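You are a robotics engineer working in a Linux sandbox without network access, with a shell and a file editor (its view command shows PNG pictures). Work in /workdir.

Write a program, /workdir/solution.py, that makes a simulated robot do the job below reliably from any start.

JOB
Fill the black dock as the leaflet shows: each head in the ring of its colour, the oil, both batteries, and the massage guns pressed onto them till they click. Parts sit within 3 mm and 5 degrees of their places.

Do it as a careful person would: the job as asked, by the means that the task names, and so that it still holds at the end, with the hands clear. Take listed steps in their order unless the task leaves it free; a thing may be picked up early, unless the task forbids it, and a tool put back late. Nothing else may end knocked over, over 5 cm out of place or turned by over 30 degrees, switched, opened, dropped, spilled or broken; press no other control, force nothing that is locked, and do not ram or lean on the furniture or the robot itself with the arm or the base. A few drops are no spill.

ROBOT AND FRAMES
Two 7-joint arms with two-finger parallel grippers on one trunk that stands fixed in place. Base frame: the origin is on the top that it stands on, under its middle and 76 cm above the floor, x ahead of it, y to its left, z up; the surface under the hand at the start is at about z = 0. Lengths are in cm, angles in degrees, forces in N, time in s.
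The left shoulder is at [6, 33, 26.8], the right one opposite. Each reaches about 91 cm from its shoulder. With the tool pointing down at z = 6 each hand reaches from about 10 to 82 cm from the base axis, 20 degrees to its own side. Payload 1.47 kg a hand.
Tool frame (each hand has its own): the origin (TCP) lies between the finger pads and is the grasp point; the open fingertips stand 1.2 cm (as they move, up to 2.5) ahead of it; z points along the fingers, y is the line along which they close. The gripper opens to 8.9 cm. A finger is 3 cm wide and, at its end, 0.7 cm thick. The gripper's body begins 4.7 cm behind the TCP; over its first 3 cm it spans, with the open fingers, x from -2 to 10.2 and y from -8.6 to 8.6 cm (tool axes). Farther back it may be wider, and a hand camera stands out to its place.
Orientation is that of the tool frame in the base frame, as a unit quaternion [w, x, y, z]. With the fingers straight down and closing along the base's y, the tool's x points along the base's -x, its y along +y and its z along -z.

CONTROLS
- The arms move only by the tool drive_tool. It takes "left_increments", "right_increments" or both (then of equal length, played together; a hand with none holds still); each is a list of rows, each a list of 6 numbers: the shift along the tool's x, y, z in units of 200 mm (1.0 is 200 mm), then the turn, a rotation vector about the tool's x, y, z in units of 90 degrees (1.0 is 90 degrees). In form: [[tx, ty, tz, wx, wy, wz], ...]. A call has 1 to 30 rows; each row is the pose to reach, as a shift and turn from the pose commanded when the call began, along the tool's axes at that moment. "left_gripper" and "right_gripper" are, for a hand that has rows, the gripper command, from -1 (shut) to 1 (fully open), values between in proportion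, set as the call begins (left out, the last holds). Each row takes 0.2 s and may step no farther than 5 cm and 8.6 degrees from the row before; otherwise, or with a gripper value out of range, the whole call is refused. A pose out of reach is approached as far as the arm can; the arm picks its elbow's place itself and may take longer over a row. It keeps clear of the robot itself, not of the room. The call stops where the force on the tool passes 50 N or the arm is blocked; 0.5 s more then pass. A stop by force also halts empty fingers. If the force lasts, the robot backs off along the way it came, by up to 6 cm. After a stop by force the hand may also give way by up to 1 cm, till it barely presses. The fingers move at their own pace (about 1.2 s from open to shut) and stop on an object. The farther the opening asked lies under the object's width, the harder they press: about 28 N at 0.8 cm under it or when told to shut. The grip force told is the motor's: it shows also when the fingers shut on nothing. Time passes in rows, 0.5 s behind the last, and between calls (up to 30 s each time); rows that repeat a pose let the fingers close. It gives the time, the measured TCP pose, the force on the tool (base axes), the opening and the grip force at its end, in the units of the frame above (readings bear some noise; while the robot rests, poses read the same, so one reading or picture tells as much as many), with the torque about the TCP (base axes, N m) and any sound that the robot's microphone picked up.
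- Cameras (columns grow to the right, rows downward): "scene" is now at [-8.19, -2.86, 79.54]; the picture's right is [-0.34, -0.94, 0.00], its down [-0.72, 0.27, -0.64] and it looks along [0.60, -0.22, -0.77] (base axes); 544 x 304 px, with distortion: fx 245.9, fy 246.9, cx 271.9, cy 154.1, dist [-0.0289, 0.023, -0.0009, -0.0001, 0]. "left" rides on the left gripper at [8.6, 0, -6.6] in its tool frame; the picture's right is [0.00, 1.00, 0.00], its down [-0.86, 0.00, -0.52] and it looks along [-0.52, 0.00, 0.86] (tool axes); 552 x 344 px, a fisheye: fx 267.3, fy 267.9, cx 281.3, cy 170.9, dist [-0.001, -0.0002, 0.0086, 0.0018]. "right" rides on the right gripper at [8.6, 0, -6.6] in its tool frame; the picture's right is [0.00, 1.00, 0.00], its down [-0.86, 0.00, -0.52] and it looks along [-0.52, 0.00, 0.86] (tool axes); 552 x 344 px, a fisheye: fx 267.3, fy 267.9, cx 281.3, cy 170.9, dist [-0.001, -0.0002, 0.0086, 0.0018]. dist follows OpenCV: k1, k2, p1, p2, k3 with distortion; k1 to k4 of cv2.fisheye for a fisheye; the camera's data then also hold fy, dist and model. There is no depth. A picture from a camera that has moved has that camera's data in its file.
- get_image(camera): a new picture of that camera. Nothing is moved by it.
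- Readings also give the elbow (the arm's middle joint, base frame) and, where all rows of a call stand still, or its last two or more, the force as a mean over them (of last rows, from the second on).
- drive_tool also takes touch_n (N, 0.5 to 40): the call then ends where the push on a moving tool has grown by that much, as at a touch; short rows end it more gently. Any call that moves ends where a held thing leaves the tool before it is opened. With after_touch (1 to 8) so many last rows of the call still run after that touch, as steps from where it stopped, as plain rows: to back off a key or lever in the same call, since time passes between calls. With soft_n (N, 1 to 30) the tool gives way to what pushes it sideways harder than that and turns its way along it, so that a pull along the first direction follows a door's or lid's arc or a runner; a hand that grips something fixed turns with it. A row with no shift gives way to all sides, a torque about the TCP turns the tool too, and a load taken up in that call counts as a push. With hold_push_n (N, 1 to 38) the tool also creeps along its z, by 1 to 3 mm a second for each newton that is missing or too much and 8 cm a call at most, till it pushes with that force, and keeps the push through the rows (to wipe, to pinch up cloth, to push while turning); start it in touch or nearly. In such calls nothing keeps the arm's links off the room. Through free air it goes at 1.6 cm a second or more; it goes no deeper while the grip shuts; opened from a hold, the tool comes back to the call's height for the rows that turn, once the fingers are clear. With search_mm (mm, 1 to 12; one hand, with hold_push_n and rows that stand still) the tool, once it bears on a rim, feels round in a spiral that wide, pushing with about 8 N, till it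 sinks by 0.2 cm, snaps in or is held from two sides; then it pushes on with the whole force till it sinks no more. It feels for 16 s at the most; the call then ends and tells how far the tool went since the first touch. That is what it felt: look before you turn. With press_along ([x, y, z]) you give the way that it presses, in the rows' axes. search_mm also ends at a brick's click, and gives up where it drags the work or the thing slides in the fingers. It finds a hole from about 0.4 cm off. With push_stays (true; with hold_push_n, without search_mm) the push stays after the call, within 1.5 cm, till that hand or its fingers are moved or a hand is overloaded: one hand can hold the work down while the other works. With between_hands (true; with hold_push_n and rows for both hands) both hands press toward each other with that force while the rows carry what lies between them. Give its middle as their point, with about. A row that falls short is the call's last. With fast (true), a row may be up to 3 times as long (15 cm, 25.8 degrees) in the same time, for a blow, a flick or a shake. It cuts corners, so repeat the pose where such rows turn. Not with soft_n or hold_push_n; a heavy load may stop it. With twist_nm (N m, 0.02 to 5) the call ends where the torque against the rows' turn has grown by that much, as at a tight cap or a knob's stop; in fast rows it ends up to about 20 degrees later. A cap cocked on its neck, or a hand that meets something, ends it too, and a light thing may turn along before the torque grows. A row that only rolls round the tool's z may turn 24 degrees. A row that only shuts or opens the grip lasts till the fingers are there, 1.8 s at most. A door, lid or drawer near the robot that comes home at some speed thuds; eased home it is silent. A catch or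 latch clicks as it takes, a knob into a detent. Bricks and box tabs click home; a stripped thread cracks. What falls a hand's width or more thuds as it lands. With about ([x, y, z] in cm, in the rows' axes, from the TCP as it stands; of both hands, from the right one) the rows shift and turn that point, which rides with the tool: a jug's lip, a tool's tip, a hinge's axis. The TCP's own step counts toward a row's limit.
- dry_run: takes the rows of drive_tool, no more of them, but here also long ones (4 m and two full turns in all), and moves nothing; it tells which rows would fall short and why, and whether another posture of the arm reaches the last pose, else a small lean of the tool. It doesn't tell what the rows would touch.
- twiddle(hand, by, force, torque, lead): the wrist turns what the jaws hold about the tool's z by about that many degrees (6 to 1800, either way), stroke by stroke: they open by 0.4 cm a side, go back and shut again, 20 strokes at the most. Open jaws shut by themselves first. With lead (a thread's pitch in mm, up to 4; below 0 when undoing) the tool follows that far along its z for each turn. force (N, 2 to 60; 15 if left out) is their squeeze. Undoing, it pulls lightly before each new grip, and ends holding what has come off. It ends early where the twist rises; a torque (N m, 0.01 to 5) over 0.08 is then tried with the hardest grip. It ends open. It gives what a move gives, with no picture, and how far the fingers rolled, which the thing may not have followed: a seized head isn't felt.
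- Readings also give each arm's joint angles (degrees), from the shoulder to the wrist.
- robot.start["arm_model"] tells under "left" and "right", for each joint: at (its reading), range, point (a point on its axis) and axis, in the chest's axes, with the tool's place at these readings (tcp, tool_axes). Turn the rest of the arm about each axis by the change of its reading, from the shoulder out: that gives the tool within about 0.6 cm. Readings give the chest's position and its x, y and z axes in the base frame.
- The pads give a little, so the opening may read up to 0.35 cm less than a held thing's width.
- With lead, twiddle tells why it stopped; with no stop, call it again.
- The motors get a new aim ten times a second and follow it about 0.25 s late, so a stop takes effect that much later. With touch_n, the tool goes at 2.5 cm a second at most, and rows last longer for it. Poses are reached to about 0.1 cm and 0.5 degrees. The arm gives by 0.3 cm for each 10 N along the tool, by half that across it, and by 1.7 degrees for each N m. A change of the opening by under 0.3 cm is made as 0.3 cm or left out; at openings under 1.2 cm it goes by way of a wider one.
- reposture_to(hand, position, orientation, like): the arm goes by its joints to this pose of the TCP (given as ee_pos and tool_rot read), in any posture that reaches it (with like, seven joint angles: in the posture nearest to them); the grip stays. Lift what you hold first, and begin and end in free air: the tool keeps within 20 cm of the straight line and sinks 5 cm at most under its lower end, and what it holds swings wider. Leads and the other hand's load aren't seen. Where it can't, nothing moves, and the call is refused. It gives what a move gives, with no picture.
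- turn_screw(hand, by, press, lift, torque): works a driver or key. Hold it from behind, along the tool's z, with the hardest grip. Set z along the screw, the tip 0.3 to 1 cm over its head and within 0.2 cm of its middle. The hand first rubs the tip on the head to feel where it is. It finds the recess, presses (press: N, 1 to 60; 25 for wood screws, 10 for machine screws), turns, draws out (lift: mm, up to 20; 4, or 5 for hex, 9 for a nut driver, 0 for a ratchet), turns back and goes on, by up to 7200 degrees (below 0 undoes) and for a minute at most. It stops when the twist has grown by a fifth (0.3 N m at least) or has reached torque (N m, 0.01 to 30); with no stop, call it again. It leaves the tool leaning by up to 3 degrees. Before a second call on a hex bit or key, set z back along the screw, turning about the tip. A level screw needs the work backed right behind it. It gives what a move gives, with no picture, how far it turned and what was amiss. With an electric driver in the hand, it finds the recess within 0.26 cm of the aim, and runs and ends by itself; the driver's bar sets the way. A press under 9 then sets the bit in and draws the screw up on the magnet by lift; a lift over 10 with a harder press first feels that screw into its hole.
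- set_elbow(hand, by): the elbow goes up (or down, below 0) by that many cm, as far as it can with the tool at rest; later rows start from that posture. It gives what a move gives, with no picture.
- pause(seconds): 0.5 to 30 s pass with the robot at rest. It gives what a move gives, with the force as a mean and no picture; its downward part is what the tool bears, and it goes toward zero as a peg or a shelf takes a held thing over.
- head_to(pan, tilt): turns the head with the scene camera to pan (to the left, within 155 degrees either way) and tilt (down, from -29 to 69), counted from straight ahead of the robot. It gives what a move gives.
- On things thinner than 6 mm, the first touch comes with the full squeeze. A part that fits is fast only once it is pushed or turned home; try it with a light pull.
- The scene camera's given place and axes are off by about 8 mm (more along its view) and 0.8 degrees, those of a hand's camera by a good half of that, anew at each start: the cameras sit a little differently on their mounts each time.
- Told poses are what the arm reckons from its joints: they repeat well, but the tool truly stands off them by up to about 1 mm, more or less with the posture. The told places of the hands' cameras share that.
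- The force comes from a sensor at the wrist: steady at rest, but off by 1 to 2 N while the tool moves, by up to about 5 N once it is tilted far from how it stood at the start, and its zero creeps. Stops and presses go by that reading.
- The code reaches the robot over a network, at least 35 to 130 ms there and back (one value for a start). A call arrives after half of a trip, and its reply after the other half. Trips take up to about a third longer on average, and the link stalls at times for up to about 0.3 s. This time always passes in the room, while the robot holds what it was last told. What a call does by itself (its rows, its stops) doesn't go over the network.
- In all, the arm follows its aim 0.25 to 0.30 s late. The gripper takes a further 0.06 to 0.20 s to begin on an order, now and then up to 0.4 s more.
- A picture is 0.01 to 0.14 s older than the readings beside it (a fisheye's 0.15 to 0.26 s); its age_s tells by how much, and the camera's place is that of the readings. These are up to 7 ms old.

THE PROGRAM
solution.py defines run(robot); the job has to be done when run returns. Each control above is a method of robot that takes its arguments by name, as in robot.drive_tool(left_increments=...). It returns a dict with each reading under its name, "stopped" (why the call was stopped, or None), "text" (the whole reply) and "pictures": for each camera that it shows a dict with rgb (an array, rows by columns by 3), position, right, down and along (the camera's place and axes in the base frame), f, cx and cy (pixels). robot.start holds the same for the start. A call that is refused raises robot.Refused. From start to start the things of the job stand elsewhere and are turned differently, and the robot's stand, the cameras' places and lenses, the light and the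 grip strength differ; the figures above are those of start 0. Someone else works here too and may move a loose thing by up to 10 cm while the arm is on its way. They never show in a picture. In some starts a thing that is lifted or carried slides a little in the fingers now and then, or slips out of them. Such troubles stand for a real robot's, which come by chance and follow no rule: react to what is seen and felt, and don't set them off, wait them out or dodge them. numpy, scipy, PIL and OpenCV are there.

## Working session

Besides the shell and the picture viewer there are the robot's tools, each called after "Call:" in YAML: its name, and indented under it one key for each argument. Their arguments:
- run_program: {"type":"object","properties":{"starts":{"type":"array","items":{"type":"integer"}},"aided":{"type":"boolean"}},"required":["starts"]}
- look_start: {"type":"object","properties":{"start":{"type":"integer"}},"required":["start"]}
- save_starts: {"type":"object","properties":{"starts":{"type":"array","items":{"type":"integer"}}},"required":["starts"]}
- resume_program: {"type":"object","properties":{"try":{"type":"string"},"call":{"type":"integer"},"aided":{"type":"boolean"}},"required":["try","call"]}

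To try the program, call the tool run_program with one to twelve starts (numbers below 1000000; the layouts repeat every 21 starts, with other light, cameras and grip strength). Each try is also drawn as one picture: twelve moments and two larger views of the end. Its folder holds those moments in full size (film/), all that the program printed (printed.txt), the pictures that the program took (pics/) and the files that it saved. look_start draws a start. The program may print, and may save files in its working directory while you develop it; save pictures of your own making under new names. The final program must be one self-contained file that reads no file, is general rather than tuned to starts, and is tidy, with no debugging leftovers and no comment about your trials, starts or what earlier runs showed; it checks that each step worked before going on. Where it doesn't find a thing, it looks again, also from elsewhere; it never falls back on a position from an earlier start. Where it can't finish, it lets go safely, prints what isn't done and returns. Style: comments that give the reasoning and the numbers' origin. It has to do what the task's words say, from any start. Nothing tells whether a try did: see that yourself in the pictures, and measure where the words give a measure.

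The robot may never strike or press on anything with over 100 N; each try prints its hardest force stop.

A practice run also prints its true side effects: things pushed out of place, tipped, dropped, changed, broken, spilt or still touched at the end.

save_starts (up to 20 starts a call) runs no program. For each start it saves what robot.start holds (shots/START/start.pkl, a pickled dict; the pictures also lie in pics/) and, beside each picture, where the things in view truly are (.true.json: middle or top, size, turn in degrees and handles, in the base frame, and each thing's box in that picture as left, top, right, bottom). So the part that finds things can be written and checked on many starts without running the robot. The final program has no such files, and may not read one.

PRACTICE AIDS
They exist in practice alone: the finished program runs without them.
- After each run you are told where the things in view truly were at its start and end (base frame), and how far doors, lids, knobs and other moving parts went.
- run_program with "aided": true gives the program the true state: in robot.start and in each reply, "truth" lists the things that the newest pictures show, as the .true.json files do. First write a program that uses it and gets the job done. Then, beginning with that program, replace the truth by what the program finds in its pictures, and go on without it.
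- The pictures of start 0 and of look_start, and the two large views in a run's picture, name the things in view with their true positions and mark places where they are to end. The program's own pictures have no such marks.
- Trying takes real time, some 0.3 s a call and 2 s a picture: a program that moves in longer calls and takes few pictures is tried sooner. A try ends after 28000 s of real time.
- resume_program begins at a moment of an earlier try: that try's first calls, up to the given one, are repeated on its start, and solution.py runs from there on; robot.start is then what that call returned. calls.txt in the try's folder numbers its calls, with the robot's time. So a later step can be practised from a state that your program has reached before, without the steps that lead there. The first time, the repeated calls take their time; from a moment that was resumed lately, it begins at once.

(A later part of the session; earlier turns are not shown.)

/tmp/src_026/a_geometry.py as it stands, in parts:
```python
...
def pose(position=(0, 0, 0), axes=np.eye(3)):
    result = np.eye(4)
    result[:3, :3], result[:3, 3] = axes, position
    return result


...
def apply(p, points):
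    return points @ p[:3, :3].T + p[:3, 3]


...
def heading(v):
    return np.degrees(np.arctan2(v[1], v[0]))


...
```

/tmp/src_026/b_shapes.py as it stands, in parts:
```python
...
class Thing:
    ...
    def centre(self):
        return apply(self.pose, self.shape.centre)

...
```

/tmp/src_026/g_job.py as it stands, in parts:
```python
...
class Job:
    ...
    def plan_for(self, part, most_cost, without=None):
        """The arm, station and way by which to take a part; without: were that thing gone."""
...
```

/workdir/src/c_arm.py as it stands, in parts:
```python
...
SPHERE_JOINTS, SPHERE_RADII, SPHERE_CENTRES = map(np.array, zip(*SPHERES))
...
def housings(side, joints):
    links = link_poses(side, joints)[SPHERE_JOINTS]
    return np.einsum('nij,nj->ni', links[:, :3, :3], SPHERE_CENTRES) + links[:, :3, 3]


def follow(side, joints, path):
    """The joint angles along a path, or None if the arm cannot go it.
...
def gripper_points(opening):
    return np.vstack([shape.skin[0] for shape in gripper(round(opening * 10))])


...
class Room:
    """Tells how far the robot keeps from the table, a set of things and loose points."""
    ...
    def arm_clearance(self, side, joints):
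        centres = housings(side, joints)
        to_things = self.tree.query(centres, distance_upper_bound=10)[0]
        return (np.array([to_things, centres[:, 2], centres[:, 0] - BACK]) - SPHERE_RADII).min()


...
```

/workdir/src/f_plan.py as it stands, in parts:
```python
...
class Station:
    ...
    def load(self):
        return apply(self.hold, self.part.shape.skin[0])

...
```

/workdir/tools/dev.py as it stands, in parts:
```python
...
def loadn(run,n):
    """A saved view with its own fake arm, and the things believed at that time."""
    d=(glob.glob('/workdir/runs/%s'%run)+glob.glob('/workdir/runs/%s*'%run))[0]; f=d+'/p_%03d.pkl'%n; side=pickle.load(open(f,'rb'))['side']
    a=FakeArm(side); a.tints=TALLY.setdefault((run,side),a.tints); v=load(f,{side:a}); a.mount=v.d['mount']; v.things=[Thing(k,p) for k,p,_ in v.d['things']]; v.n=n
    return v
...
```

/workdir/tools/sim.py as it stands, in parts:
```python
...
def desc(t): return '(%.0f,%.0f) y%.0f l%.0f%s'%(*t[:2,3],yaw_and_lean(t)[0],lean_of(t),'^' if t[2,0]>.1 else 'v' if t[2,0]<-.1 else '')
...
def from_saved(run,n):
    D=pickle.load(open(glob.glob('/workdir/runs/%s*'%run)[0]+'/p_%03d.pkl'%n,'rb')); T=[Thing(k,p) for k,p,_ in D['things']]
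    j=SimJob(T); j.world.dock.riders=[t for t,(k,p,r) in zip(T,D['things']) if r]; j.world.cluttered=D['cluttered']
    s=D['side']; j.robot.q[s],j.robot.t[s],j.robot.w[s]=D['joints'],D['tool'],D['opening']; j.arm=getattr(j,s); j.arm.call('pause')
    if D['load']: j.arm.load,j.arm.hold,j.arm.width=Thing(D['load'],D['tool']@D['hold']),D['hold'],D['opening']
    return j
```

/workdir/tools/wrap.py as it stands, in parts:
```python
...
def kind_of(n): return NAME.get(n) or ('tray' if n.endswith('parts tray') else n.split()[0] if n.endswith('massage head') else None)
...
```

View /workdir/v/a.png

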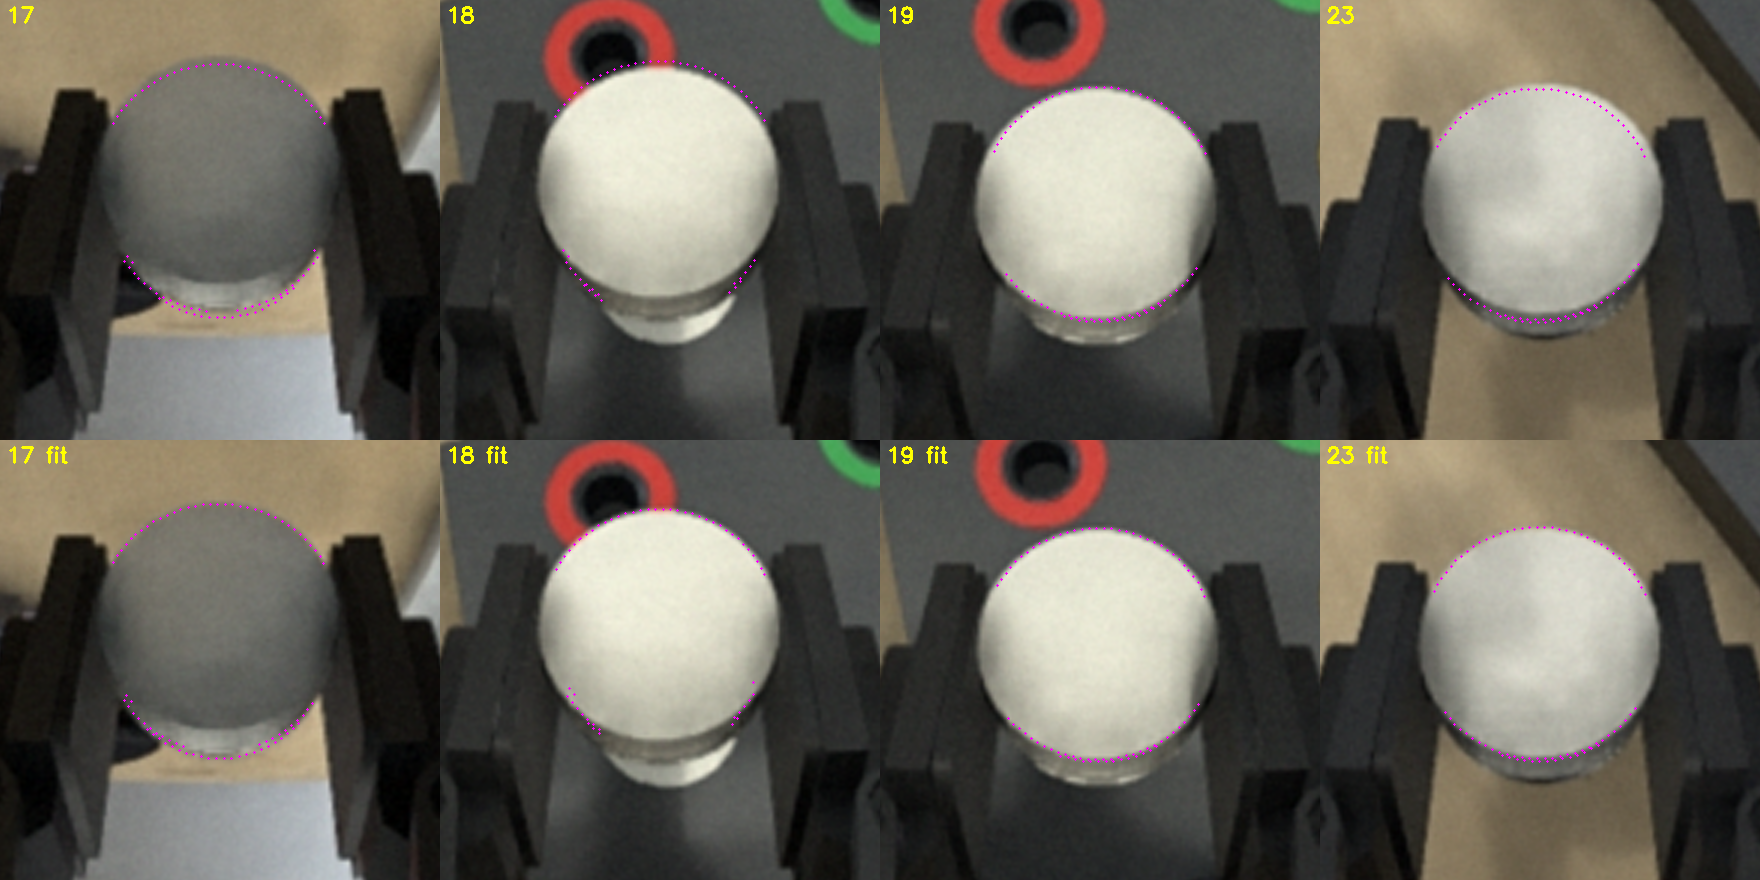

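```bash
cd /workdir; ls -d runs/0[12]*/ | wc -l; grep -H "^Looking" runs/01[7-9]*/log.txt runs/02*/log.txt | sed 's/runs.//; s/.log.txt:Looking again//' | cut -c1-130 | uniq -c
```

```text
77
      1 017_start13: stopped in row 18 (right hand): the held thing left the tool; the commanded pose is now the measured one
      1 017_start3: stopped in row 18 (right hand): the arm was blocked (upper arm on something outside); the commanded pose is now the me
      1 017_start3: stopped in row 19 (right hand): the arm was blocked (upper arm on something outside); the commanded pose is now the me
      1 017_start3: stopped in row 21 (right hand): the arm was blocked (forearm on something outside); the commanded pose is now the meas
      1 019_start28: stopped in row 9 (right hand): the held thing left the tool; the commanded pose is now the measured one
      1 019_start28: the gun has slipped out
      1 019_start41: stopped in row 11 (right hand): the held thing left the tool; the commanded pose is now the measured one
      1 020_start32: stopped in row 6 (right hand): the held thing left the tool; the commanded pose is now the measured one
      1 021_start56: stopped in row 7 (right hand): the held thing left the tool; the commanded pose is now the measured one
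      1 021_start56: no way to press a gun
    119 022_start63: no way to put down the oil
      1 022_start67: the fingers missed the cushion
      1 022_start67: no way to take the wedge
      1 022_start68: the battery did not go into its place
      1 027_start89: stopped in row 5 (right hand): the held thing left the tool; the commanded pose is now the measured one
      2 027_start92: no way to press a gun
      1 028_start100: the cushion did not go into its place
      1 028_start100: the fingers met something short of the wedge
      2 028_start106: the flat did not go into its place
      1 028_start124: the fingers met something short of the wedge
      1 028_start86: stopped in row 5 (right hand): the arm was blocked (upper arm on something outside); the commanded pose is now the me
      1 028_start86: stopped in row 9 (right hand): the arm was blocked (upper arm on something outside); the commanded pose is now the me
      1 028_start98: the cushion did not go into its place
      1 028_start98: no way to press a gun
```

```bash
cd /workdir; cat runs/028_start86/log.txt | awk '/^\[c24[0-9] /,/^\[c29[0-9] /' | cut -c1-330 | head -70; sed -n '255,275p' runs/028_start86/calls.txt | cut -c1-260
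```

```text
[c242 t594 r775]  check [51] dock 0.83/1 d0.02 a0.0 err[0.12 0.02 0.02] y-1 t0/0 | oil 0.81/1 d0.03 a0.2  | cushion 0.71/1 d0.12 a0.3  | wedge 0.91/1 d0.03 a0.3  | fork 0.91/1 d0.08 a1.5  | bullet 1.00/1 d0.02 a0.1  | flat 0.95/1 d0.09 a0.0  | ball 0.98/1 d0.09 a0.1 err[ 0.06 -0.07 -0.01] y0 t0/0
[c242 t594 r775] fetch r oil
[c242 t594 r776] take r oil [ 59.5 -40.6   6.5] y-150 l0 c1.09 q[ 4. 30. -0. 92.  0. 57. -6.]
[c245 t598 r781]  check [52] oil 0.76/1 d0.15 a0.7 err[ 0.18 -0.03 -0.02] y0 t0/0 | tray 0.74/1 d0.26 a0.2  | fork 0.99/1 d0.13 a0.3 
[c247 t604 r785]  feel left -0.00 F [ 0.1 -0.2  0.3] off [-0.11 -0.04 -0.  ]
[c251 t609 r792]  hold 53 oil ['0.90', '0.89', '0.87', '0.89', '0.86'] d [0.   0.06 0.09] rot [ 0. -0. -0.] w3.23 err[ 0.09 -0.1  -0.05] y0 t0/1
[c251 t609 r792] put r 
[c254 t614 r799]  hold 54 oil ['0.83', '0.83', '0.82', '0.83', '0.80'] d [-0.   -0.02  0.01] rot [-0. -0. -0.] w3.23 err[-0.   -0.09 -0.03] y-0 t0/0
[c254 t614 r800]  check [54] cushion 0.81/1 d0.26 a0.3  | wedge 0.79/1 d0.17 a2.1  | fork 0.95/1 d0.03 a0.1  | ball 1.00/1 d0.08 a0.2 
[c254 t614 r800] lower r oil [ 53.2 -19.8   7. ] y-170 l0 c1.05 q[ 11.  13.   5. 122.  -1.  46.   6.]
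[c256 t623 r811]    drive_tool STOP stopped in row 30 (right hand): the force on the tool changed by as much as was asked; the commanded pose now lies on the row's line, as far along as the tool got HEARD None F [-0.2 -0.3  0.7] w 3.23 [ 53.2  -19.8    6.97]
[c256 t623 r811]  feel left 0.73 F [-0.2 -0.3  0.7] off [-0.01  0.02  0.73]
[c260 t627 r817]  check [55] cushion 0.89/1 d0.18 a0.1  | wedge 0.72/1 d0.11 a1.1  | fork 0.93/1 d0.03 a0.9  | ball 0.89/1 d0.07 a0.0  | oil 0.90/1 d0.08 a0.6 err[ 0.09 -0.05 -0.04] y-0 t0/0
[c260 t627 r821] take r battery [ 55.8 -62.7   6. ] y80 l45 c1.60 q[ 11.  10.   5. 121.  -1.  50.   6.]
[c262 t639 r831]    drive_tool STOP stopped in row 5 (right hand): the arm was blocked (upper arm on something outside); the commanded pose is now the measured one HEARD None F [-0.1  0.5 -1.2] w 5.44 [ 54.97 -67.7   13.05]
Looking again: stopped in row 5 (right hand): the arm was blocked (upper arm on something outside); the commanded pose is now the measured one
[c262 t639 r831] recover r 
[c264 t642 r834]    drive_tool STOP stopped in row 3 (right hand): the arm was blocked (upper arm on something outside); the commanded pose is now the measured one HEARD None F [ 0.1 -0.1  0.1] w 5.44 [ 55.08 -68.24  14.34]
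[c265 t644 r838] take r battery [ 55.8 -62.7   6. ] y80 l45 c1.60 q[-43.  58. -15.  49.  45. 105.  44.]
[c266 t648 r842]    drive_tool STOP stopped in row 9 (right hand): the arm was blocked (upper arm on something outside); the commanded pose is now the measured one HEARD None F [0.1 0.  0. ] w 5.41 [ 55.06 -67.58  11.58]
Looking again: stopped in row 9 (right hand): the arm was blocked (upper arm on something outside); the commanded pose is now the measured one
[c266 t648 r842] recover r 
[c268 t651 r845]    drive_tool STOP stopped in row 2 (right hand): the arm was blocked (upper arm on something outside); the commanded pose is now the measured one HEARD None F [ 0.1 -0.2  0.4] w 5.41 [ 55.17 -67.96  12.53]
[c269 t653 r847] go_home r 
[c270 t655 r849]    drive_tool STOP stopped in row 6 (right hand): the arm was blocked (upper arm on something outside); the commanded pose is now the measured one HEARD None F [0.2 0.1 0. ] w 8.87 [ 55.26 -68.    22.6 ]
[c271 t657 r855] take r battery [ 55.8 -62.7   6. ] y80 l45 c1.60 q[-21.  -6.   1. 102.   0.  84. -20.]
[c275 t668 r865]  check [56] battery 0.88/1 d0.13 a0.6 err[-0.01 -0.06 -0.09] y-0 t0/0 | gun 0.84/1 d0.28 a0.5  | tray 0.63/1 d0.14 a0.4 
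[c277 t674 r869]  feel left -0.13 F [ 0.1 -0.1  0.3] off [ 0.   -0.01 -0.19]
[c281 t679 r877]  hold 57 battery ['0.83', '0.83', '0.86', '0.83', '0.87'] d [-0.14  0.04 -0.14] rot [ 0. -0. -0.] w4.01 err[-0.03 -0.03 -0.1 ] y1 t0/0
[c281 t679 r877] put r 
[c285 t689 r889]  hold 58 battery ['0.87', '0.87', '0.97', '0.94', '0.97'] d [-0.17 -0.01 -0.04] rot [ 0.6 -2.8  0.3] w4.01 err[-0.06  0.11 -0.01] y66 t87/90
[c285 t689 r889]  check [58] gun 0.93/1 d0.20 a0.8  | tray 0.77/1 d0.45 a0.4 
[c285 t689 r889] lower r battery [ 46.1 -42.3   2.9] y90 l48 c0.21 SPOT q[  2.  13.   4. 137. -60.  56. 143.]
[c287 t697 r898]    drive_tool STOP stopped in row 29 (right hand): the force on the tool changed by as much as was asked; the commanded pose now lies on the row's line, as far along as the tool got HEARD None F [ 0.7 -0.4  0.1] w 4.01 [ 46.06 -42.38   2.91]
[c287 t697 r898]  feel left 0.82 F [ 0.7 -0.4  0.1] off [ 0.   -0.08  0.82]
[c291 t701 r902]  check [59] gun 0.88/1 d0.02 a0.6  | battery 0.88/1 d0.27 a1.7 err[ 0.04  0.06 -0.23] y-2 t88/90
255 616.0 s drive_tool
256 622.8 s drive_tool
257 624.2 s drive_tool
258 626.0 s drive_tool
259 627.1 s pause
260 627.2 s get_image
261 636.6 s drive_tool
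262 638.7 s drive_tool
263 640.8 s pause
264 641.8 s drive_tool
265 643.5 s drive_tool
266 648.1 s drive_tool
267 650.2 s pause
268 651.2 s drive_tool
269 653.0 s drive_tool
270 654.9 s drive_tool
271 657.1 s reposture_to
272 666.1 s drive_tool
273 667.3 s drive_tool
274 668.4 s pause
275 668.5 s get_image
```

```bash
cd /workdir; ls runs/028_start86/film; cat > /tmp/a.py <<'E'
exec(open('/workdir/tools/sim.py').read())
for n in (55,56):
    v=loadn('028_start86',n)
    L=[t for t in v.things if t.kind=='leaflet'][0]
    print(L.pose[:3,3],heading(L.pose[:3,0]), v.d['joints'], v.d['tool'][:3,3])
    print([ (t['name'],t['centre'],t['size'],t['yaw']) for t in v.d['truth'] if kind_of(t['name']) in(None,'leaflet')])
print(apply(L.pose,L.shape.solids[1].corners))
room=Room([L],np.zeros((0,3)))
for q in ([-43,58,-15,49,45,105,44],v.d['joints']):
    q=np.array(q,float); c=housings('right',q); d=room.tree.query(c)[0]-SPHERE_RADII
    print(q,room.arm_clearance('right',q),np.argsort(d)[:4],np.sort(d)[:4],c[np.argmin(d)])
import json
for c in ['scene','right','left']:
    print([(t['name'],t['centre'],t['size'],t['yaw']) for t in json.load(open(f'/workdir/shots/2/pics/000_{c}.true.json'))['things'] if kind_of(t['name']) in(None,'leaflet')])
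E
python /tmp/a.py
```

```text
00_0s.png
01_39s.png
02_92s.png
03_145s.png
04_187s.png
05_265s.png
06_328s.png
07_479s.png
08_592s.png
09_815s.png
10_959s.png
11_1098s.png
[ 25.18 -14.43   0.  ] 87.09450885667013 [ 10.6   9.7   5.2 120.6  -1.4  49.5   6. ] [ 53.15 -19.8   13.96]Traceback (most recent call last):
  File "/tmp/a.py", line 6, in <module>
    print([ (t['name'],t['centre'],t['size'],t['yaw']) for t in v.d['truth'] if kind_of(t['name']) in(None,'leaflet')])
                                   ~^^^^^^^^
KeyError: 'size'
```

View /workdir/runs/028_start86/film.png

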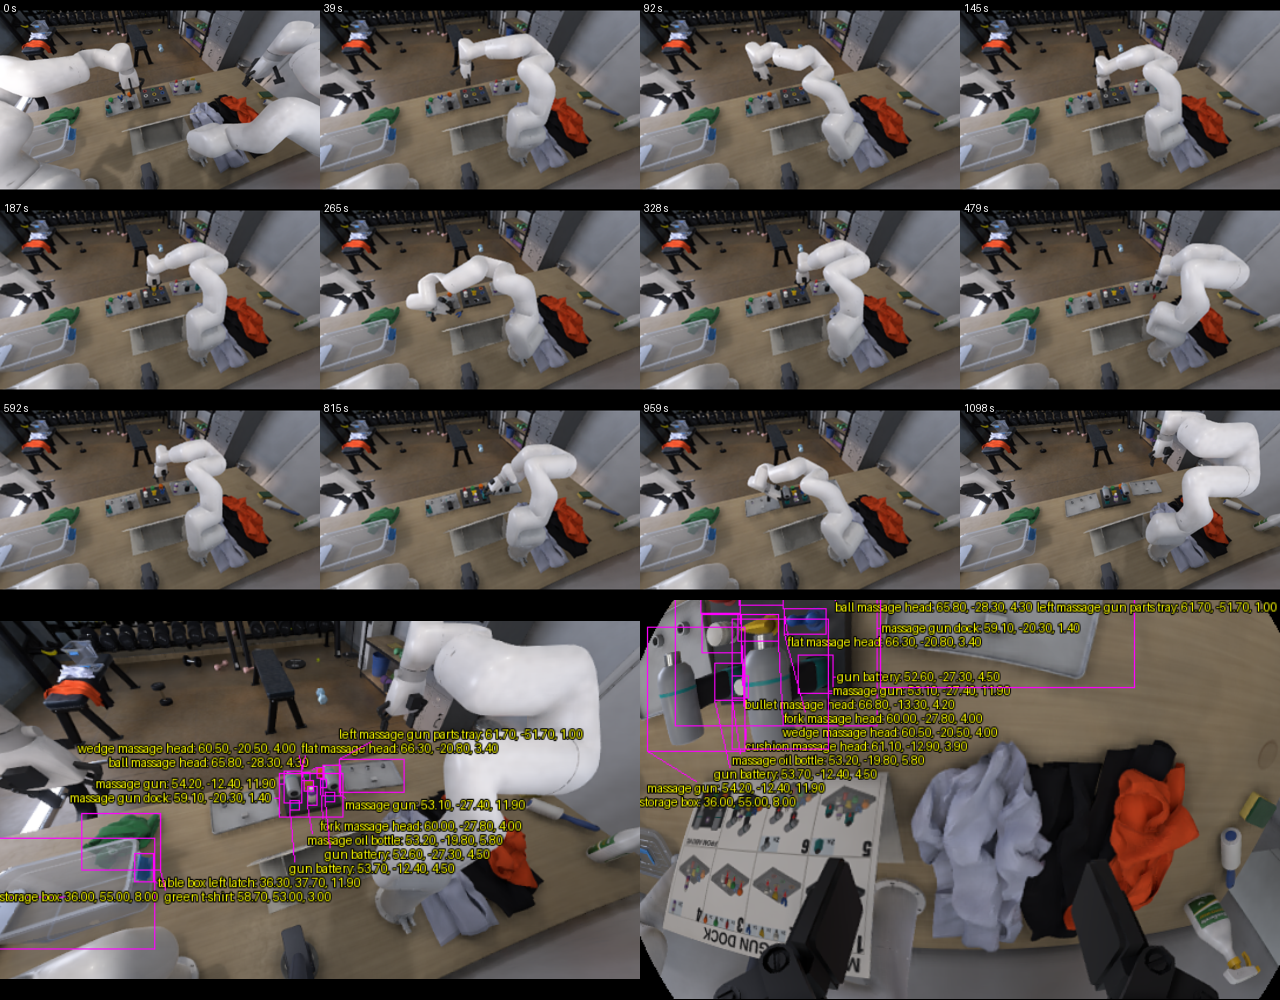

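```bash
cd /workdir; cat > /tmp/a.py <<'E'
exec(open('/workdir/tools/sim.py').read())
for n in (55,56):
    v=loadn('028_start86',n)
    L=[t for t in v.things if t.kind=='leaflet'][0]
    print(L.pose[:3,3],heading(L.pose[:3,0]), v.d['joints'], v.d['tool'][:3,3])
print(apply(L.pose,L.shape.solids[1].corners))
room=Room([L],np.zeros((0,3)))
for q in ([-43,58,-15,49,45,105,44],v.d['joints']):
    q=np.array(q,float); c=housings('right',q); d=room.tree.query(c)[0]-SPHERE_RADII
    print(q,room.arm_clearance('right',q),np.argsort(d)[:4],np.sort(d)[:4],c[np.argmin(d)])
import json
for c in ['scene','right','left']:
    print([(t['name'],t['centre'],t.get('size'),t.get('yaw')) for t in json.load(open(f'/workdir/shots/2/pics/000_{c}.true.json'))['things'] if kind_of(t['name']) in(None,'leaflet')])
j=from_saved('028_start86',55)
part=[p for p in j.world.loose_parts if p.kind=='battery' and p.centre[1]<-50][0]
j.ways=lambda p:['lay']
arm,st,path=j.plan_for(part,np.inf)
P=follow('right',j.arm.joints,path)
for p,q in zip(path,P): print(desc(p),p[2,3].round(),q.round(),room.arm_clearance('right',q).round(1))
E
python /tmp/a.py; grep -h "blocked" -B3 runs/017_start3/log.txt | cut -c1-250 | head -20
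```

```text
[ 25.18 -14.43   0.  ] 87.09450885667013 [ 10.6   9.7   5.2 120.6  -1.4  49.5   6. ] [ 53.15 -19.8   13.96]
[ 25.18 -14.43   0.  ] 87.09450885667013 [-44.7  60.1  -9.4  50.7  40.9 101.9  44.6] [ 55.03 -67.59  11.12]
[[ 30.81 -35.75   0.  ]
 [ 30.81 -35.75   5.  ]
 [ 17.92 -35.09  26.5 ]
 [ 14.48 -34.92   0.  ]
 [ 32.94   6.2    0.  ]
 [ 32.94   6.2    5.  ]
 [ 20.05   6.85  26.5 ]
 [ 16.61   7.03   0.  ]]
[-43.  58. -15.  49.  45. 105.  44.] 2.002754898264299 [2 1 3 0] [2.   2.15 3.44 3.85] [ 16.   -31.39  30.68]
[-44.7  60.1  -9.4  50.7  40.9 101.9  44.6] 1.7105860808588105 [2 1 3 0] [1.71 1.94 3.08 3.67] [ 16.15 -31.79  30.45]
[('massage gun dock leaflet', [25.2, -14.5, 13.3], [42.0, 19.3, 26.5], 88.0), ('table box left latch', [36.3, 37.7, 11.9], None, None)]
[('massage gun dock leaflet', [25.2, -14.5, 13.3], [42.0, 19.3, 26.5], 88.0), ('table box left latch', [36.3, 37.7, 11.9], None, None)]
[('massage gun dock leaflet', [25.2, -14.5, 13.3], [42.0, 19.3, 26.5], 88.0), ('table box left latch', [36.3, 37.7, 11.9], None, None)]
(53,-20) y-169 l0 14.0 [ 11.   9.   5. 120.  -1.  50.   6.] 14.5
(53,-20) y-169 l0 15.0 [ 11.   9.   5. 120.  -1.  51.   6.] 14.5
(53,-20) y-170 l0 15.0 [ 10.   9.   5. 120.  -1.  51.   6.] 14.5
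(53,-20) y-171 l1 15.0 [ 10.   8.   5. 120.  -0.  51.   6.] 14.5
(53,-21) y-172 l1 15.0 [  9.   8.   4. 121.   0.  50.   6.] 14.4
(53,-22) y-175 l2 15.0 [  9.   7.   4. 122.   2.  50.   6.] 14.4
(53,-23) y-178 l3 15.0 [  7.   7.   3. 123.   3.  49.   6.] 14.4
(53,-25) y179 l5 15.0 [  6.   6.   2. 124.   5.  49.   6.] 14.3
(53,-26) y175 l6 15.0 [  5.   6.   1. 124.   8.  48.   5.] 14.3
(53,-28) y171 l8 15.0 [  3.   5.  -0. 125.  10.  48.   5.] 14.3
(54,-30) y167 l10 15.0 [  1.   5.  -1. 125.  13.  49.   5.] 14.3
(54,-32) y162 l12 15.0 [ -1.   6.  -3. 125.  16.  49.   4.] 14.3
(54,-34) y157 l14 15.0 [ -2.   6.  -4. 124.  19.  50.   4.] 14.3
(54,-37) y152 l16 15.0 [ -5.   7.  -6. 123.  21.  52.   4.] 14.4
(54,-39) y146 l18v 15.0 [ -7.   9.  -8. 121.  24.  54.   5.] 14.5
(54,-41) y141 l20v 15.0 [ -9.  10.  -9. 118.  26.  57.   5.] 14.6
(54,-44) y135 l22v 15.0 [-11.  13. -11. 116.  29.  60.   6.] 14.8
(54,-46) y130 l25v 15.0 [-14.  15. -12. 112.  31.  63.   8.] 14.9
(54,-48) y124 l27v 15.0 [-16.  18. -14. 109.  32.  67.  10.] 6.9
(54,-51) y119 l29v 15.0 [-18.  21. -15. 104.  34.  71.  12.] 6.5
(54,-53) y114 l31v 15.0 [-21.  25. -16. 100.  36.  75.  15.] 6.0
(55,-55) y109 l33v 15.0 [-23.  29. -16.  95.  37.  79.  18.] 5.5
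(55,-57) y104 l35v 15.0 [-26.  32. -17.  89.  39.  83.  21.] 5.0
(55,-59) y100 l37v 15.0 [-28.  36. -17.  84.  40.  87.  24.] 4.5
(55,-61) y95 l39v 15.0 [-31.  40. -18.  78.  41.  91.  28.] 4.1
(55,-63) y92 l40v 15.0 [-33.  43. -18.  73.  42.  95.  31.] 3.7
(55,-64) y88 l42v 15.0 [-35.  47. -18.  67.  43.  98.  35.] 3.3
(55,-65) y86 l43v 15.0 [-37.  50. -17.  62.  44. 101.  38.] 2.9
(55,-66) y83 l44v 15.0 [-39.  53. -17.  57.  45. 103.  41.] 2.6
(55,-67) y82 l44v 15.0 [-41.  56. -17.  52.  45. 106.  43.] 2.3
(55,-67) y81 l45v 15.0 [-42.  58. -16.  49.  46. 107.  45.] 2.0
(55,-68) y80 l45v 15.0 [-42.  58. -16.  48.  46. 107.  46.] 2.0
(55,-68) y80 l45v 14.0 [-42.  59. -16.  49.  46. 106.  45.] 1.9
(55,-68) y80 l45v 12.0 [-42.  60. -16.  51.  46. 104.  44.] 1.8
(55,-68) y80 l45v 11.0 [-42.  61. -16.  51.  46. 104.  43.] 1.7
[c2016 t4740 r4410]  check [566, 567, 568] tray 0.77/3 d0.06 a0.1 err[-0.2   0.02 -0.05] y0 t0/0
[c2016 t4740 r4413]  search [566, 567, 568] [ 60 -50   3] not: cushion 0.42 hunches [[34.0, -44.0, 1.0]]
[c2020 t4754 r4426]  hold 569 battery ['0.70', '0.70', '0.65', '0.70', '0.70'] d [-0.   -0.07 -0.02] rot [0. 0. 0.] w3.40 err[-0.03  0.01  0.05] y0 t13/12
[c2021 t4758 r4430]    drive_tool STOP stopped in row 18 (right hand): the arm was blocked (upper arm on something outside); the commanded pose is now the measured one HEARD None F [ 1.1  0.8 -3.8] w 3.4 [ 34.24 -44.8   27.76]
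Looking again: stopped in row 18 (right hand): the arm was blocked (upper arm on something outside); the commanded pose is now the measured one
--
[c2443 t5818 r5697]  check [690, 691, 692] battery 0.51/3 d0.09 a0.4 err[ 0.07 -0.08 -0.1 ] y-0 t0/0
[c2443 t5818 r5699]  search [690, 691, 692] [ 42 -16   3] not: oil 0.00 gun 0.00 hunches []
[c2444 t5821 r5701]    elbow [ 79. -15. -38. 115.  -5.  75. -62.] [ 79. -15. -38. 115.  -5.  75. -62.]
[c2445 t5826 r5707]    drive_tool STOP stopped in row 19 (right hand): the arm was blocked (upper arm on something outside); the commanded pose is now the measured one HEARD None F [ 1.2  0.6 -5.4] w 4.96 [ 32.47 -32.75  31.41]
Looking again: stopped in row 19 (right hand): the arm was blocked (upper arm on something outside); the commanded pose is now the measured one
--
[c3174 t7667 r7752]  check [889, 890, 891] battery 0.57/3 d0.10 a0.3 err[-0.   -0.01 -0.09] y0 t0/0
[c3174 t7667 r7756]  search [889, 890, 891] [ 40 -48   3] not: oil 0.55 cushion 0.44 hunches [[46.0, -24.0, 5.0], [23.0, -61.0, 3.0]]
[c3175 t7672 r7758]    elbow [ 13. -35. -26. 148. -16.  55. -61.] [  4. -33. -18. 148.  -9.  54. -66.]
[c3180 t7688 r7769]    drive_tool STOP stopped in row 21 (right hand): the arm was blocked (forearm on something outside); the commanded pose is now the measured one HEARD None F [ 1.   0.7 -1.5] w 8.87 [ 23.02 -60.25  23.81]
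Looking again: stopped in row 21 (right hand): the arm was blocked (forearm on something outside); the commanded pose is now the measured one
```

```bash
cd /workdir; cat > /tmp/a.py <<'E'
import pickle,glob
last=None
for f in sorted(glob.glob('runs/028_start86/p_*.pkl')):
    d=pickle.load(open(f,'rb'))
    for t in d['truth']:
        if 'leaflet' in t['name']:
            s=(t['centre'],t.get('yaw'),t.get('tilt'))
            if s!=last: print(f,d['calls'],s)
            last=s; lc=d['calls']
print(lc)
import json
for s in range(21):
    L=None
    for c in ['scene','right','left']:
        for t in json.load(open(f'/workdir/shots/{s}/pics/000_{c}.true.json'))['things']:
            if 'leaflet' in t['name']: L=t
    print(s,L and (L['centre'],L['yaw']))
E
python /tmp/a.py; python - <<'E'
import pickle
d=pickle.load(open('/workdir/shots/2/start.pkl','rb'))
print(d.keys()); print(d['arm_model']['right'])
E
```

```text
runs/028_start86/p_001.pkl 7 ([25.2, -14.5, 13.3], 88.0, 0)
runs/028_start86/p_059.pkl 291 ([25.6, -14.8, 13.3], 92.0, 0)
464
0 ([24.0, -11.8, 13.3], 96.0)
1 ([26.5, -14.6, 13.3], 96.0)
2 ([25.2, -14.5, 13.3], 88.0)
3 ([29.1, -7.4, 13.3], 84.0)
4 ([24.0, -12.0, 13.3], 93.0)
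5 ([31.3, -15.3, 13.3], 77.0)
6 ([26.5, -12.0, 13.3], 85.0)
7 None
8 ([23.8, -9.4, 13.3], 90.0)
9 ([28.3, -9.0, 13.3], 81.0)
10 ([24.9, -15.5, 13.3], 98.0)
11 ([23.3, -13.8, 13.3], 88.0)
12 ([27.2, -12.4, 13.3], 86.0)
13 ([25.2, -16.3, 13.3], 83.0)
14 ([23.0, -8.5, 13.3], 96.0)
15 None
16 ([26.1, -7.3, 13.3], 88.0)
17 ([27.6, -16.5, 13.3], 96.0)
18 ([26.5, -14.8, 13.3], 100.0)
19 ([23.0, -18.3, 13.3], 88.0)
20 ([23.2, -8.9, 13.3], 85.0)
dict_keys(['stopped', 'text', 'time', 'left_ee_pos', 'left_tool_rot', 'left_wrist_force', 'left_wrist_torque', 'left_width', 'left_finger_force', 'left_joint angles', 'left_elbow', 'right_ee_pos', 'right_tool_rot', 'right_wrist_force', 'right_wrist_torque', 'right_width', 'right_finger_force', 'right_joint angles', 'right_elbow', 'chest position', 'chest axes', 'head pan, tilt', 'pictures', 'arm_model'])
{'at': [-57.23, -25.63, 34.71, 128.01, 14.82, 74.04, 150.59], 'range': [[-175.0, 175.0], [-116.0, 118.0], [-175.0, 175.0], [-3.0, 181.0], [-175.0, 175.0], [-95.0, 178.0], [-175.0, 175.0]], 'point': [[6.0, -33.0, 0.0], [6.0, -33.0, 0.0], [-0.86, -22.34, 26.42], [3.76, -24.0, 28.29], [35.22, -39.45, 26.07], [35.22, -39.45, 26.07], [41.83, -43.18, 16.37]], 'axis': [[0.0, 0.0, 1.0], [0.8408, 0.5413, 0.0], [-0.2342, 0.3637, 0.9016], [0.4132, 0.8767, -0.2463], [0.8376, -0.4721, -0.2751], [0.4909, 0.8712, -0.0004], [-0.0002, -0.0003, -1.0]], 'slides': [False, False, False, False, False, False, False], 'tcp': [41.83, -43.18, 1.39], 'tool_axes': [[-1.0, -0.0002, 0.0002], [-0.0002, 1.0, -0.0003], [-0.0002, -0.0003, -1.0]]}
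```

View /workdir/runs/028_start86/film/05_265s.png

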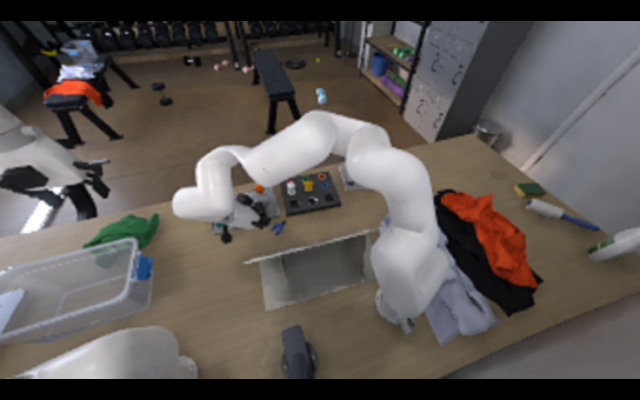

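```bash
cd /workdir; cat > /tmp/a.py <<'E'
exec(open('/workdir/tools/sim.py').read())
out=[]
for d in sorted(glob.glob('runs/0[12]*_start*')):
    if int(d[5:8])<16: continue
    L0=None; moved=None; best=(9,)
    for f in sorted(glob.glob(d+'/p_*.pkl'))[:150]:
        D=pickle.load(open(f,'rb'))
        for t in D['truth']:
            if 'leaflet' in t['name']:
                s=(tuple(t['centre']),t['yaw'])
                if L0 is None: L0=s; 
                elif s!=L0: moved=s
        Ls=[p for k,p,_ in D['things'] if k=='leaflet']
        if not Ls or 'joints' not in D: continue
        if best==(9,): room=Room([Thing('leaflet',Ls[0])],np.zeros((0,3)))
        c=housings(D['side'],D['joints']); dist=room.tree.query(c)[0]-SPHERE_RADII
        a=dist[:4].min()
        if a<best[0] or best==(9,): best=(a,dist[4:].min(),D['side'],D['joints'].round(),D['tool'][:3,3].round(),f[-7:-4])
    out.append((best[0],d[5:],best[1:],L0,moved))
for o in sorted(out,key=lambda o:o[0])[:14]: print(o)
print('moved',[(o[1],o[3],o[4]) for o in out if o[4]])
E
python /tmp/a.py
```

```text
(np.float64(1.3134957532182439), '028_start97', (np.float64(4.364231929537537), 'right', array([-58.,  42.,   4.,  82.,  22.,  95.,  30.]), array([ 42., -66.,  11.]), '050'), ((25.2, -16.3, 13.3), 83.0), ((25.8, -16.9, 13.3), 86.0))
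(np.float64(1.5930711905559205), '027_start103', (np.float64(2.1239746780389197), 'right', array([-31.,  50.,  11.,  64.,  -9.,  66., -24.]), array([ 67., -62.,  10.]), '021'), ((23.0, -18.3, 13.3), 88.0), ((23.7, -17.6, 13.3), 86.0))
(np.float64(1.6251890974727772), '028_start124', (np.float64(2.8805803142396336), 'right', array([-31.,  27., -15., 106.,   9.,  49.,  -6.]), array([ 46., -72.,   9.]), '041'), ((23.0, -18.3, 13.3), 88.0), None)
(np.float64(1.7105860808588105), '028_start86', (np.float64(3.825544004743021), 'right', array([-45.,  60.,  -9.,  51.,  41., 102.,  45.]), array([ 55., -68.,  11.]), '056'), ((25.2, -14.5, 13.3), 88.0), ((25.6, -14.8, 13.3), 92.0))
(np.float64(1.7403211390082207), '019_start41', (np.float64(2.4778140333497927), 'right', array([-20.,  44.,  -3.,  74.,   3.,  62., -23.]), array([ 67., -58.,  10.]), '017'), ((23.2, -8.9, 13.3), 85.0), None)
(np.float64(1.8686740090495597), '021_start62', (np.float64(3.3822592439001635), 'right', array([-20.,  44.,  -3.,  74.,   2.,  62., -22.]), array([ 67., -58.,  10.]), '028'), ((23.2, -8.9, 13.3), 85.0), None)
(np.float64(2.130385388018839), '027_start88', (np.float64(1.9677909019363113), 'right', array([-21.,  62.,  36.,  49.,  -8.,  96.,  51.]), array([ 67., -30.,  12.]), '039'), ((24.0, -12.0, 13.3), 93.0), ((24.3, -11.2, 13.3), 97.0))
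(np.float64(2.750831604921281), '016_start16', (np.float64(2.2335701987319823), 'right', array([-74., -34., 124., 134., -35.,  55., 136.]), array([ 42., -17.,   8.]), '064'), ((26.1, -7.3, 13.3), 88.0), ((25.8, -7.1, 13.3), 89.0))
(np.float64(2.8622659169808538), '021_start40', (np.float64(2.3132576283414172), 'right', array([-22.,  50.,  -6.,  64.,   5.,  66., -32.]), array([ 67., -62.,  10.]), '017'), ((23.0, -18.3, 13.3), 88.0), None)
(np.float64(3.032361012871289), '027_start91', (np.float64(2.5601546819545744), 'right', array([-20.,  53.,  45.,  78.,  -7.,  68.,  76.]), array([ 64., -13.,  10.]), '041'), ((28.4, -13.9, 13.3), 73.0), ((28.4, -13.6, 13.3), 72.0))
(np.float64(3.1984847705432893), '028_start98', (np.float64(7.236128875049467), 'right', array([-45.,  52., -14.,  63.,  30.,  86.,  25.]), array([ 49., -76.,  10.]), '028'), ((23.0, -8.5, 13.3), 96.0), ((23.0, -8.8, 13.3), 97.0))
(np.float64(3.487493518001531), '017_start13', (np.float64(4.282260127591504), 'right', array([-34.,  40.,   0.,  63.,  -4.,  68., -35.]), array([ 63., -73.,  23.]), '105'), ((25.2, -16.3, 13.3), 83.0), ((26.5, -16.3, 13.3), 85.0))
(np.float64(3.5729916387301506), '027_start87', (np.float64(6.676539074051359), 'right', array([-23.,  61.,  34.,  60.,  14.,  79.,  69.]), array([ 69., -23.,  10.]), '051'), ((29.1, -7.4, 13.3), 84.0), None)
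(np.float64(3.5803241445873715), '020_start32', (np.float64(5.9991659166614255), 'right', array([-33.,  10., -27., 110.,   1.,  60.,  75.]), array([ 32., -77.,  21.]), '009'), ((23.3, -13.8, 13.3), 88.0), None)
moved [('016_start16', ((26.1, -7.3, 13.3), 88.0), ((25.8, -7.1, 13.3), 89.0)), ('017_start13', ((25.2, -16.3, 13.3), 83.0), ((26.5, -16.3, 13.3), 85.0)), ('017_start3', ((29.1, -7.4, 13.3), 84.0), ((29.1, -8.1, 13.3), 84.0)), ('019_start13', ((25.2, -16.3, 13.3), 83.0), ((27.4, -16.3, 13.3), 87.0)), ('019_start28', ((28.4, -13.9, 13.3), 73.0), ((29.5, -14.3, 13.3), 73.0)), ('027_start103', ((23.0, -18.3, 13.3), 88.0), ((23.7, -17.6, 13.3), 86.0)), ('027_start88', ((24.0, -12.0, 13.3), 93.0), ((24.3, -11.2, 13.3), 97.0)), ('027_start89', ((31.3, -15.3, 13.3), 77.0), ((31.2, -15.3, 13.3), 78.0)), ('027_start91', ((28.4, -13.9, 13.3), 73.0), ((28.4, -13.6, 13.3), 72.0)), ('028_start106', ((26.5, -14.6, 13.3), 96.0), ((27.9, -22.6, 13.3), 91.0)), ('028_start86', ((25.2, -14.5, 13.3), 88.0), ((25.6, -14.8, 13.3), 92.0)), ('028_start97', ((25.2, -16.3, 13.3), 83.0), ((25.8, -16.9, 13.3), 86.0)), ('028_start98', ((23.0, -8.5, 13.3), 96.0), ((23.0, -8.8, 13.3), 97.0))]
```

```bash
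cd /workdir; cat > /tmp/a.py <<'E'
exec(open('/workdir/tools/sim.py').read())
for r in ['019_start13','019_start28','027_start103','027_start88','027_start89','027_start91','028_start106','028_start97','028_start98']:
    d='runs/'+r; print('==',r); last=None; rows=[]
    for f in sorted(glob.glob(d+'/p_*.pkl'))[:200]:
        D=pickle.load(open(f,'rb'))
        Ls=[p for k,p,_ in D['things'] if k=='leaflet']
        if Ls:
            room=Room([Thing('leaflet',Ls[0])],np.zeros((0,3)))
            c=housings(D['side'],D['joints']); dist=room.tree.query(c)[0]-SPHERE_RADII
            hand=room.tree.query(apply(D['tool'],gripper_points(D['opening'])))[0].min()
            rows.append((min(dist.min(),hand),'    v%s c%d sph%d %.1f hand %.1f %s q%s %s z%.0f'%(f[-7:-4],D['calls'],dist.argmin(),dist.min(),hand,D['side'][0],D['joints'].round(),desc(D['tool']),D['tool'][2,3])))
        for t in D['truth']:
            if 'leaflet' in t['name']:
                s=(tuple(t['centre']),t['yaw'],t.get('tilt'))
                if last and s!=last[0]:
                    print('  moved',last,'->',s,f[-7:-4], 'belief',Ls and (apply(Ls[0],np.array([0,1.7,0]))[:2].round(1),round(heading(Ls[0][:3,0]))))
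                    for x in sorted(rows)[:2]: print(x[1])
                last=(s,f[-7:-4]); rows=rows[-1:]
E
python /tmp/a.py
```

```text
== 019_start13
  moved (((25.2, -16.3, 13.3), 83.0, 0), '051') -> ((27.4, -16.3, 13.3), 87.0, 0) 052 belief (array([ 23.9, -15.8]), 83)
    v052 c223 sph6 0.8 hand 14.5 r q[   7.   63.   23.   52.   14.   99. -134.] (56,-3) y-24 l46^ z10
    v051 c220 sph4 6.9 hand 14.4 r q[ -2.   2.   2. 132.  -0.  47. -87.] (50,-33) y-93 l0 z13
== 019_start28
  moved (((28.4, -13.9, 13.3), 73.0, 0), '020') -> ((29.5, -14.3, 13.3), 73.0, 0) 023 belief (array([ 27.6, -10.1]), 73)
    v022 c92 sph6 1.7 hand 17.2 r q[  4.  62.  37.  62.  15.  52. -88.] (67,9) y-81 l45^ z11
    v021 c86 sph6 2.6 hand 18.4 r q[ -2.  59.  37.  66.  16.  54. -90.] (68,4) y-81 l45^ z12
== 027_start103
  moved (((23.0, -18.3, 13.3), 88.0, 0), '002') -> ((23.7, -17.6, 13.3), 86.0, 0) 026 belief (array([ 20.9, -18.8]), 88)
    v012 c43 sph5 1.3 hand 32.8 r q[ -3.  53.  -3.  57. -26.  82. -62.] (69,-49) y-116 l30v z12
    v021 c93 sph1 1.6 hand 35.0 r q[-31.  50.  11.  64.  -9.  66. -24.] (67,-62) y-176 l1 z10
== 027_start88
  moved (((24.0, -12.0, 13.3), 93.0, 0), '030') -> ((24.3, -11.2, 13.3), 97.0, 0) 042 belief (array([ 21.5, -13.3]), 94)
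    v039 c183 sph6 2.0 hand 27.4 r q[-21.  62.  36.  49.  -8.  96.  51.] (67,-30) y134 l31v z12
    v038 c176 sph2 2.7 hand 24.8 r q[-25.  55.  39.  68.  -8.  85.  54.] (64,-27) y134 l30v z10
== 027_start89
  moved (((31.3, -15.3, 13.3), 77.0, 0), '021') -> ((31.2, -15.3, 13.3), 78.0, 0) 022 belief (array([ 29.1, -16.2]), 77)
    v022 c92 sph43 6.3 hand 2.7 r q[ 19.  27.  40. 107. -21.  54.   9.] (38,12) y-120 l0 z12
    v021 c89 sph5 7.6 hand 12.2 r q[ 15.  32.  22.  92. -14.  59.  47.] (57,-1) y174 l0 z13
== 027_start91
  moved (((28.4, -13.9, 13.3), 73.0, 0), '041') -> ((28.4, -13.6, 13.3), 72.0, 0) 042 belief (array([ 27. , -13.4]), 73)
    v041 c195 sph5 2.6 hand 19.1 r q[-20.  53.  45.  78.  -7.  68.  76.] (64,-13) y120 l30v z10
    v042 c199 sph4 4.9 hand 27.5 r q[-0. 22. 17. 85.  6. 78. 72.] (60,-15) y122 l12v z26
== 028_start106
  moved (((26.5, -14.6, 13.3), 96.0, 0), '039') -> ((27.9, -22.6, 13.3), 91.0, 0) 041 belief (array([ 24.5, -14.5]), 96)
    v041 c194 sph6 8.0 hand 4.4 r q[ 34.  40.  36.  98. -58.  66. -52.] (40,14) y-30 l29v z7
    v039 c180 sph31 6.0 hand 4.9 r q[ 80.  48.   0.  87. -56.  82. 140.] (34,17) y149 l61^ z7
== 028_start97
  moved (((25.2, -16.3, 13.3), 83.0, 0), '042') -> ((25.8, -16.9, 13.3), 86.0, 0) 053 belief (array([ 23.4, -15.9]), 82)
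    v046 c198 sph6 1.3 hand 31.6 r q[-12.  56. -33.  70. -14.  78. -61.] (47,-77) y-150 l45v z9
    v047 c206 sph6 1.3 hand 31.4 r q[-18.  57. -24.  66. -20.  81. 122.] (48,-76) y29 l44^ z8
== 028_start98
  moved (((23.0, -8.5, 13.3), 96.0, 0), '042') -> ((23.0, -8.8, 13.3), 97.0, 0) 043 belief (array([21.6, -9.4]), 96)
    v043 c199 sph2 3.6 hand 9.7 r q[ -24.   54.   57.  109.   23.   47. -115.] (46,5) y-60 l60^ z9
    v042 c193 sph2 3.9 hand 8.9 r q[ -19.   54.   59.  111.   25.   40. -113.] (43,10) y-60 l60^ z10
```

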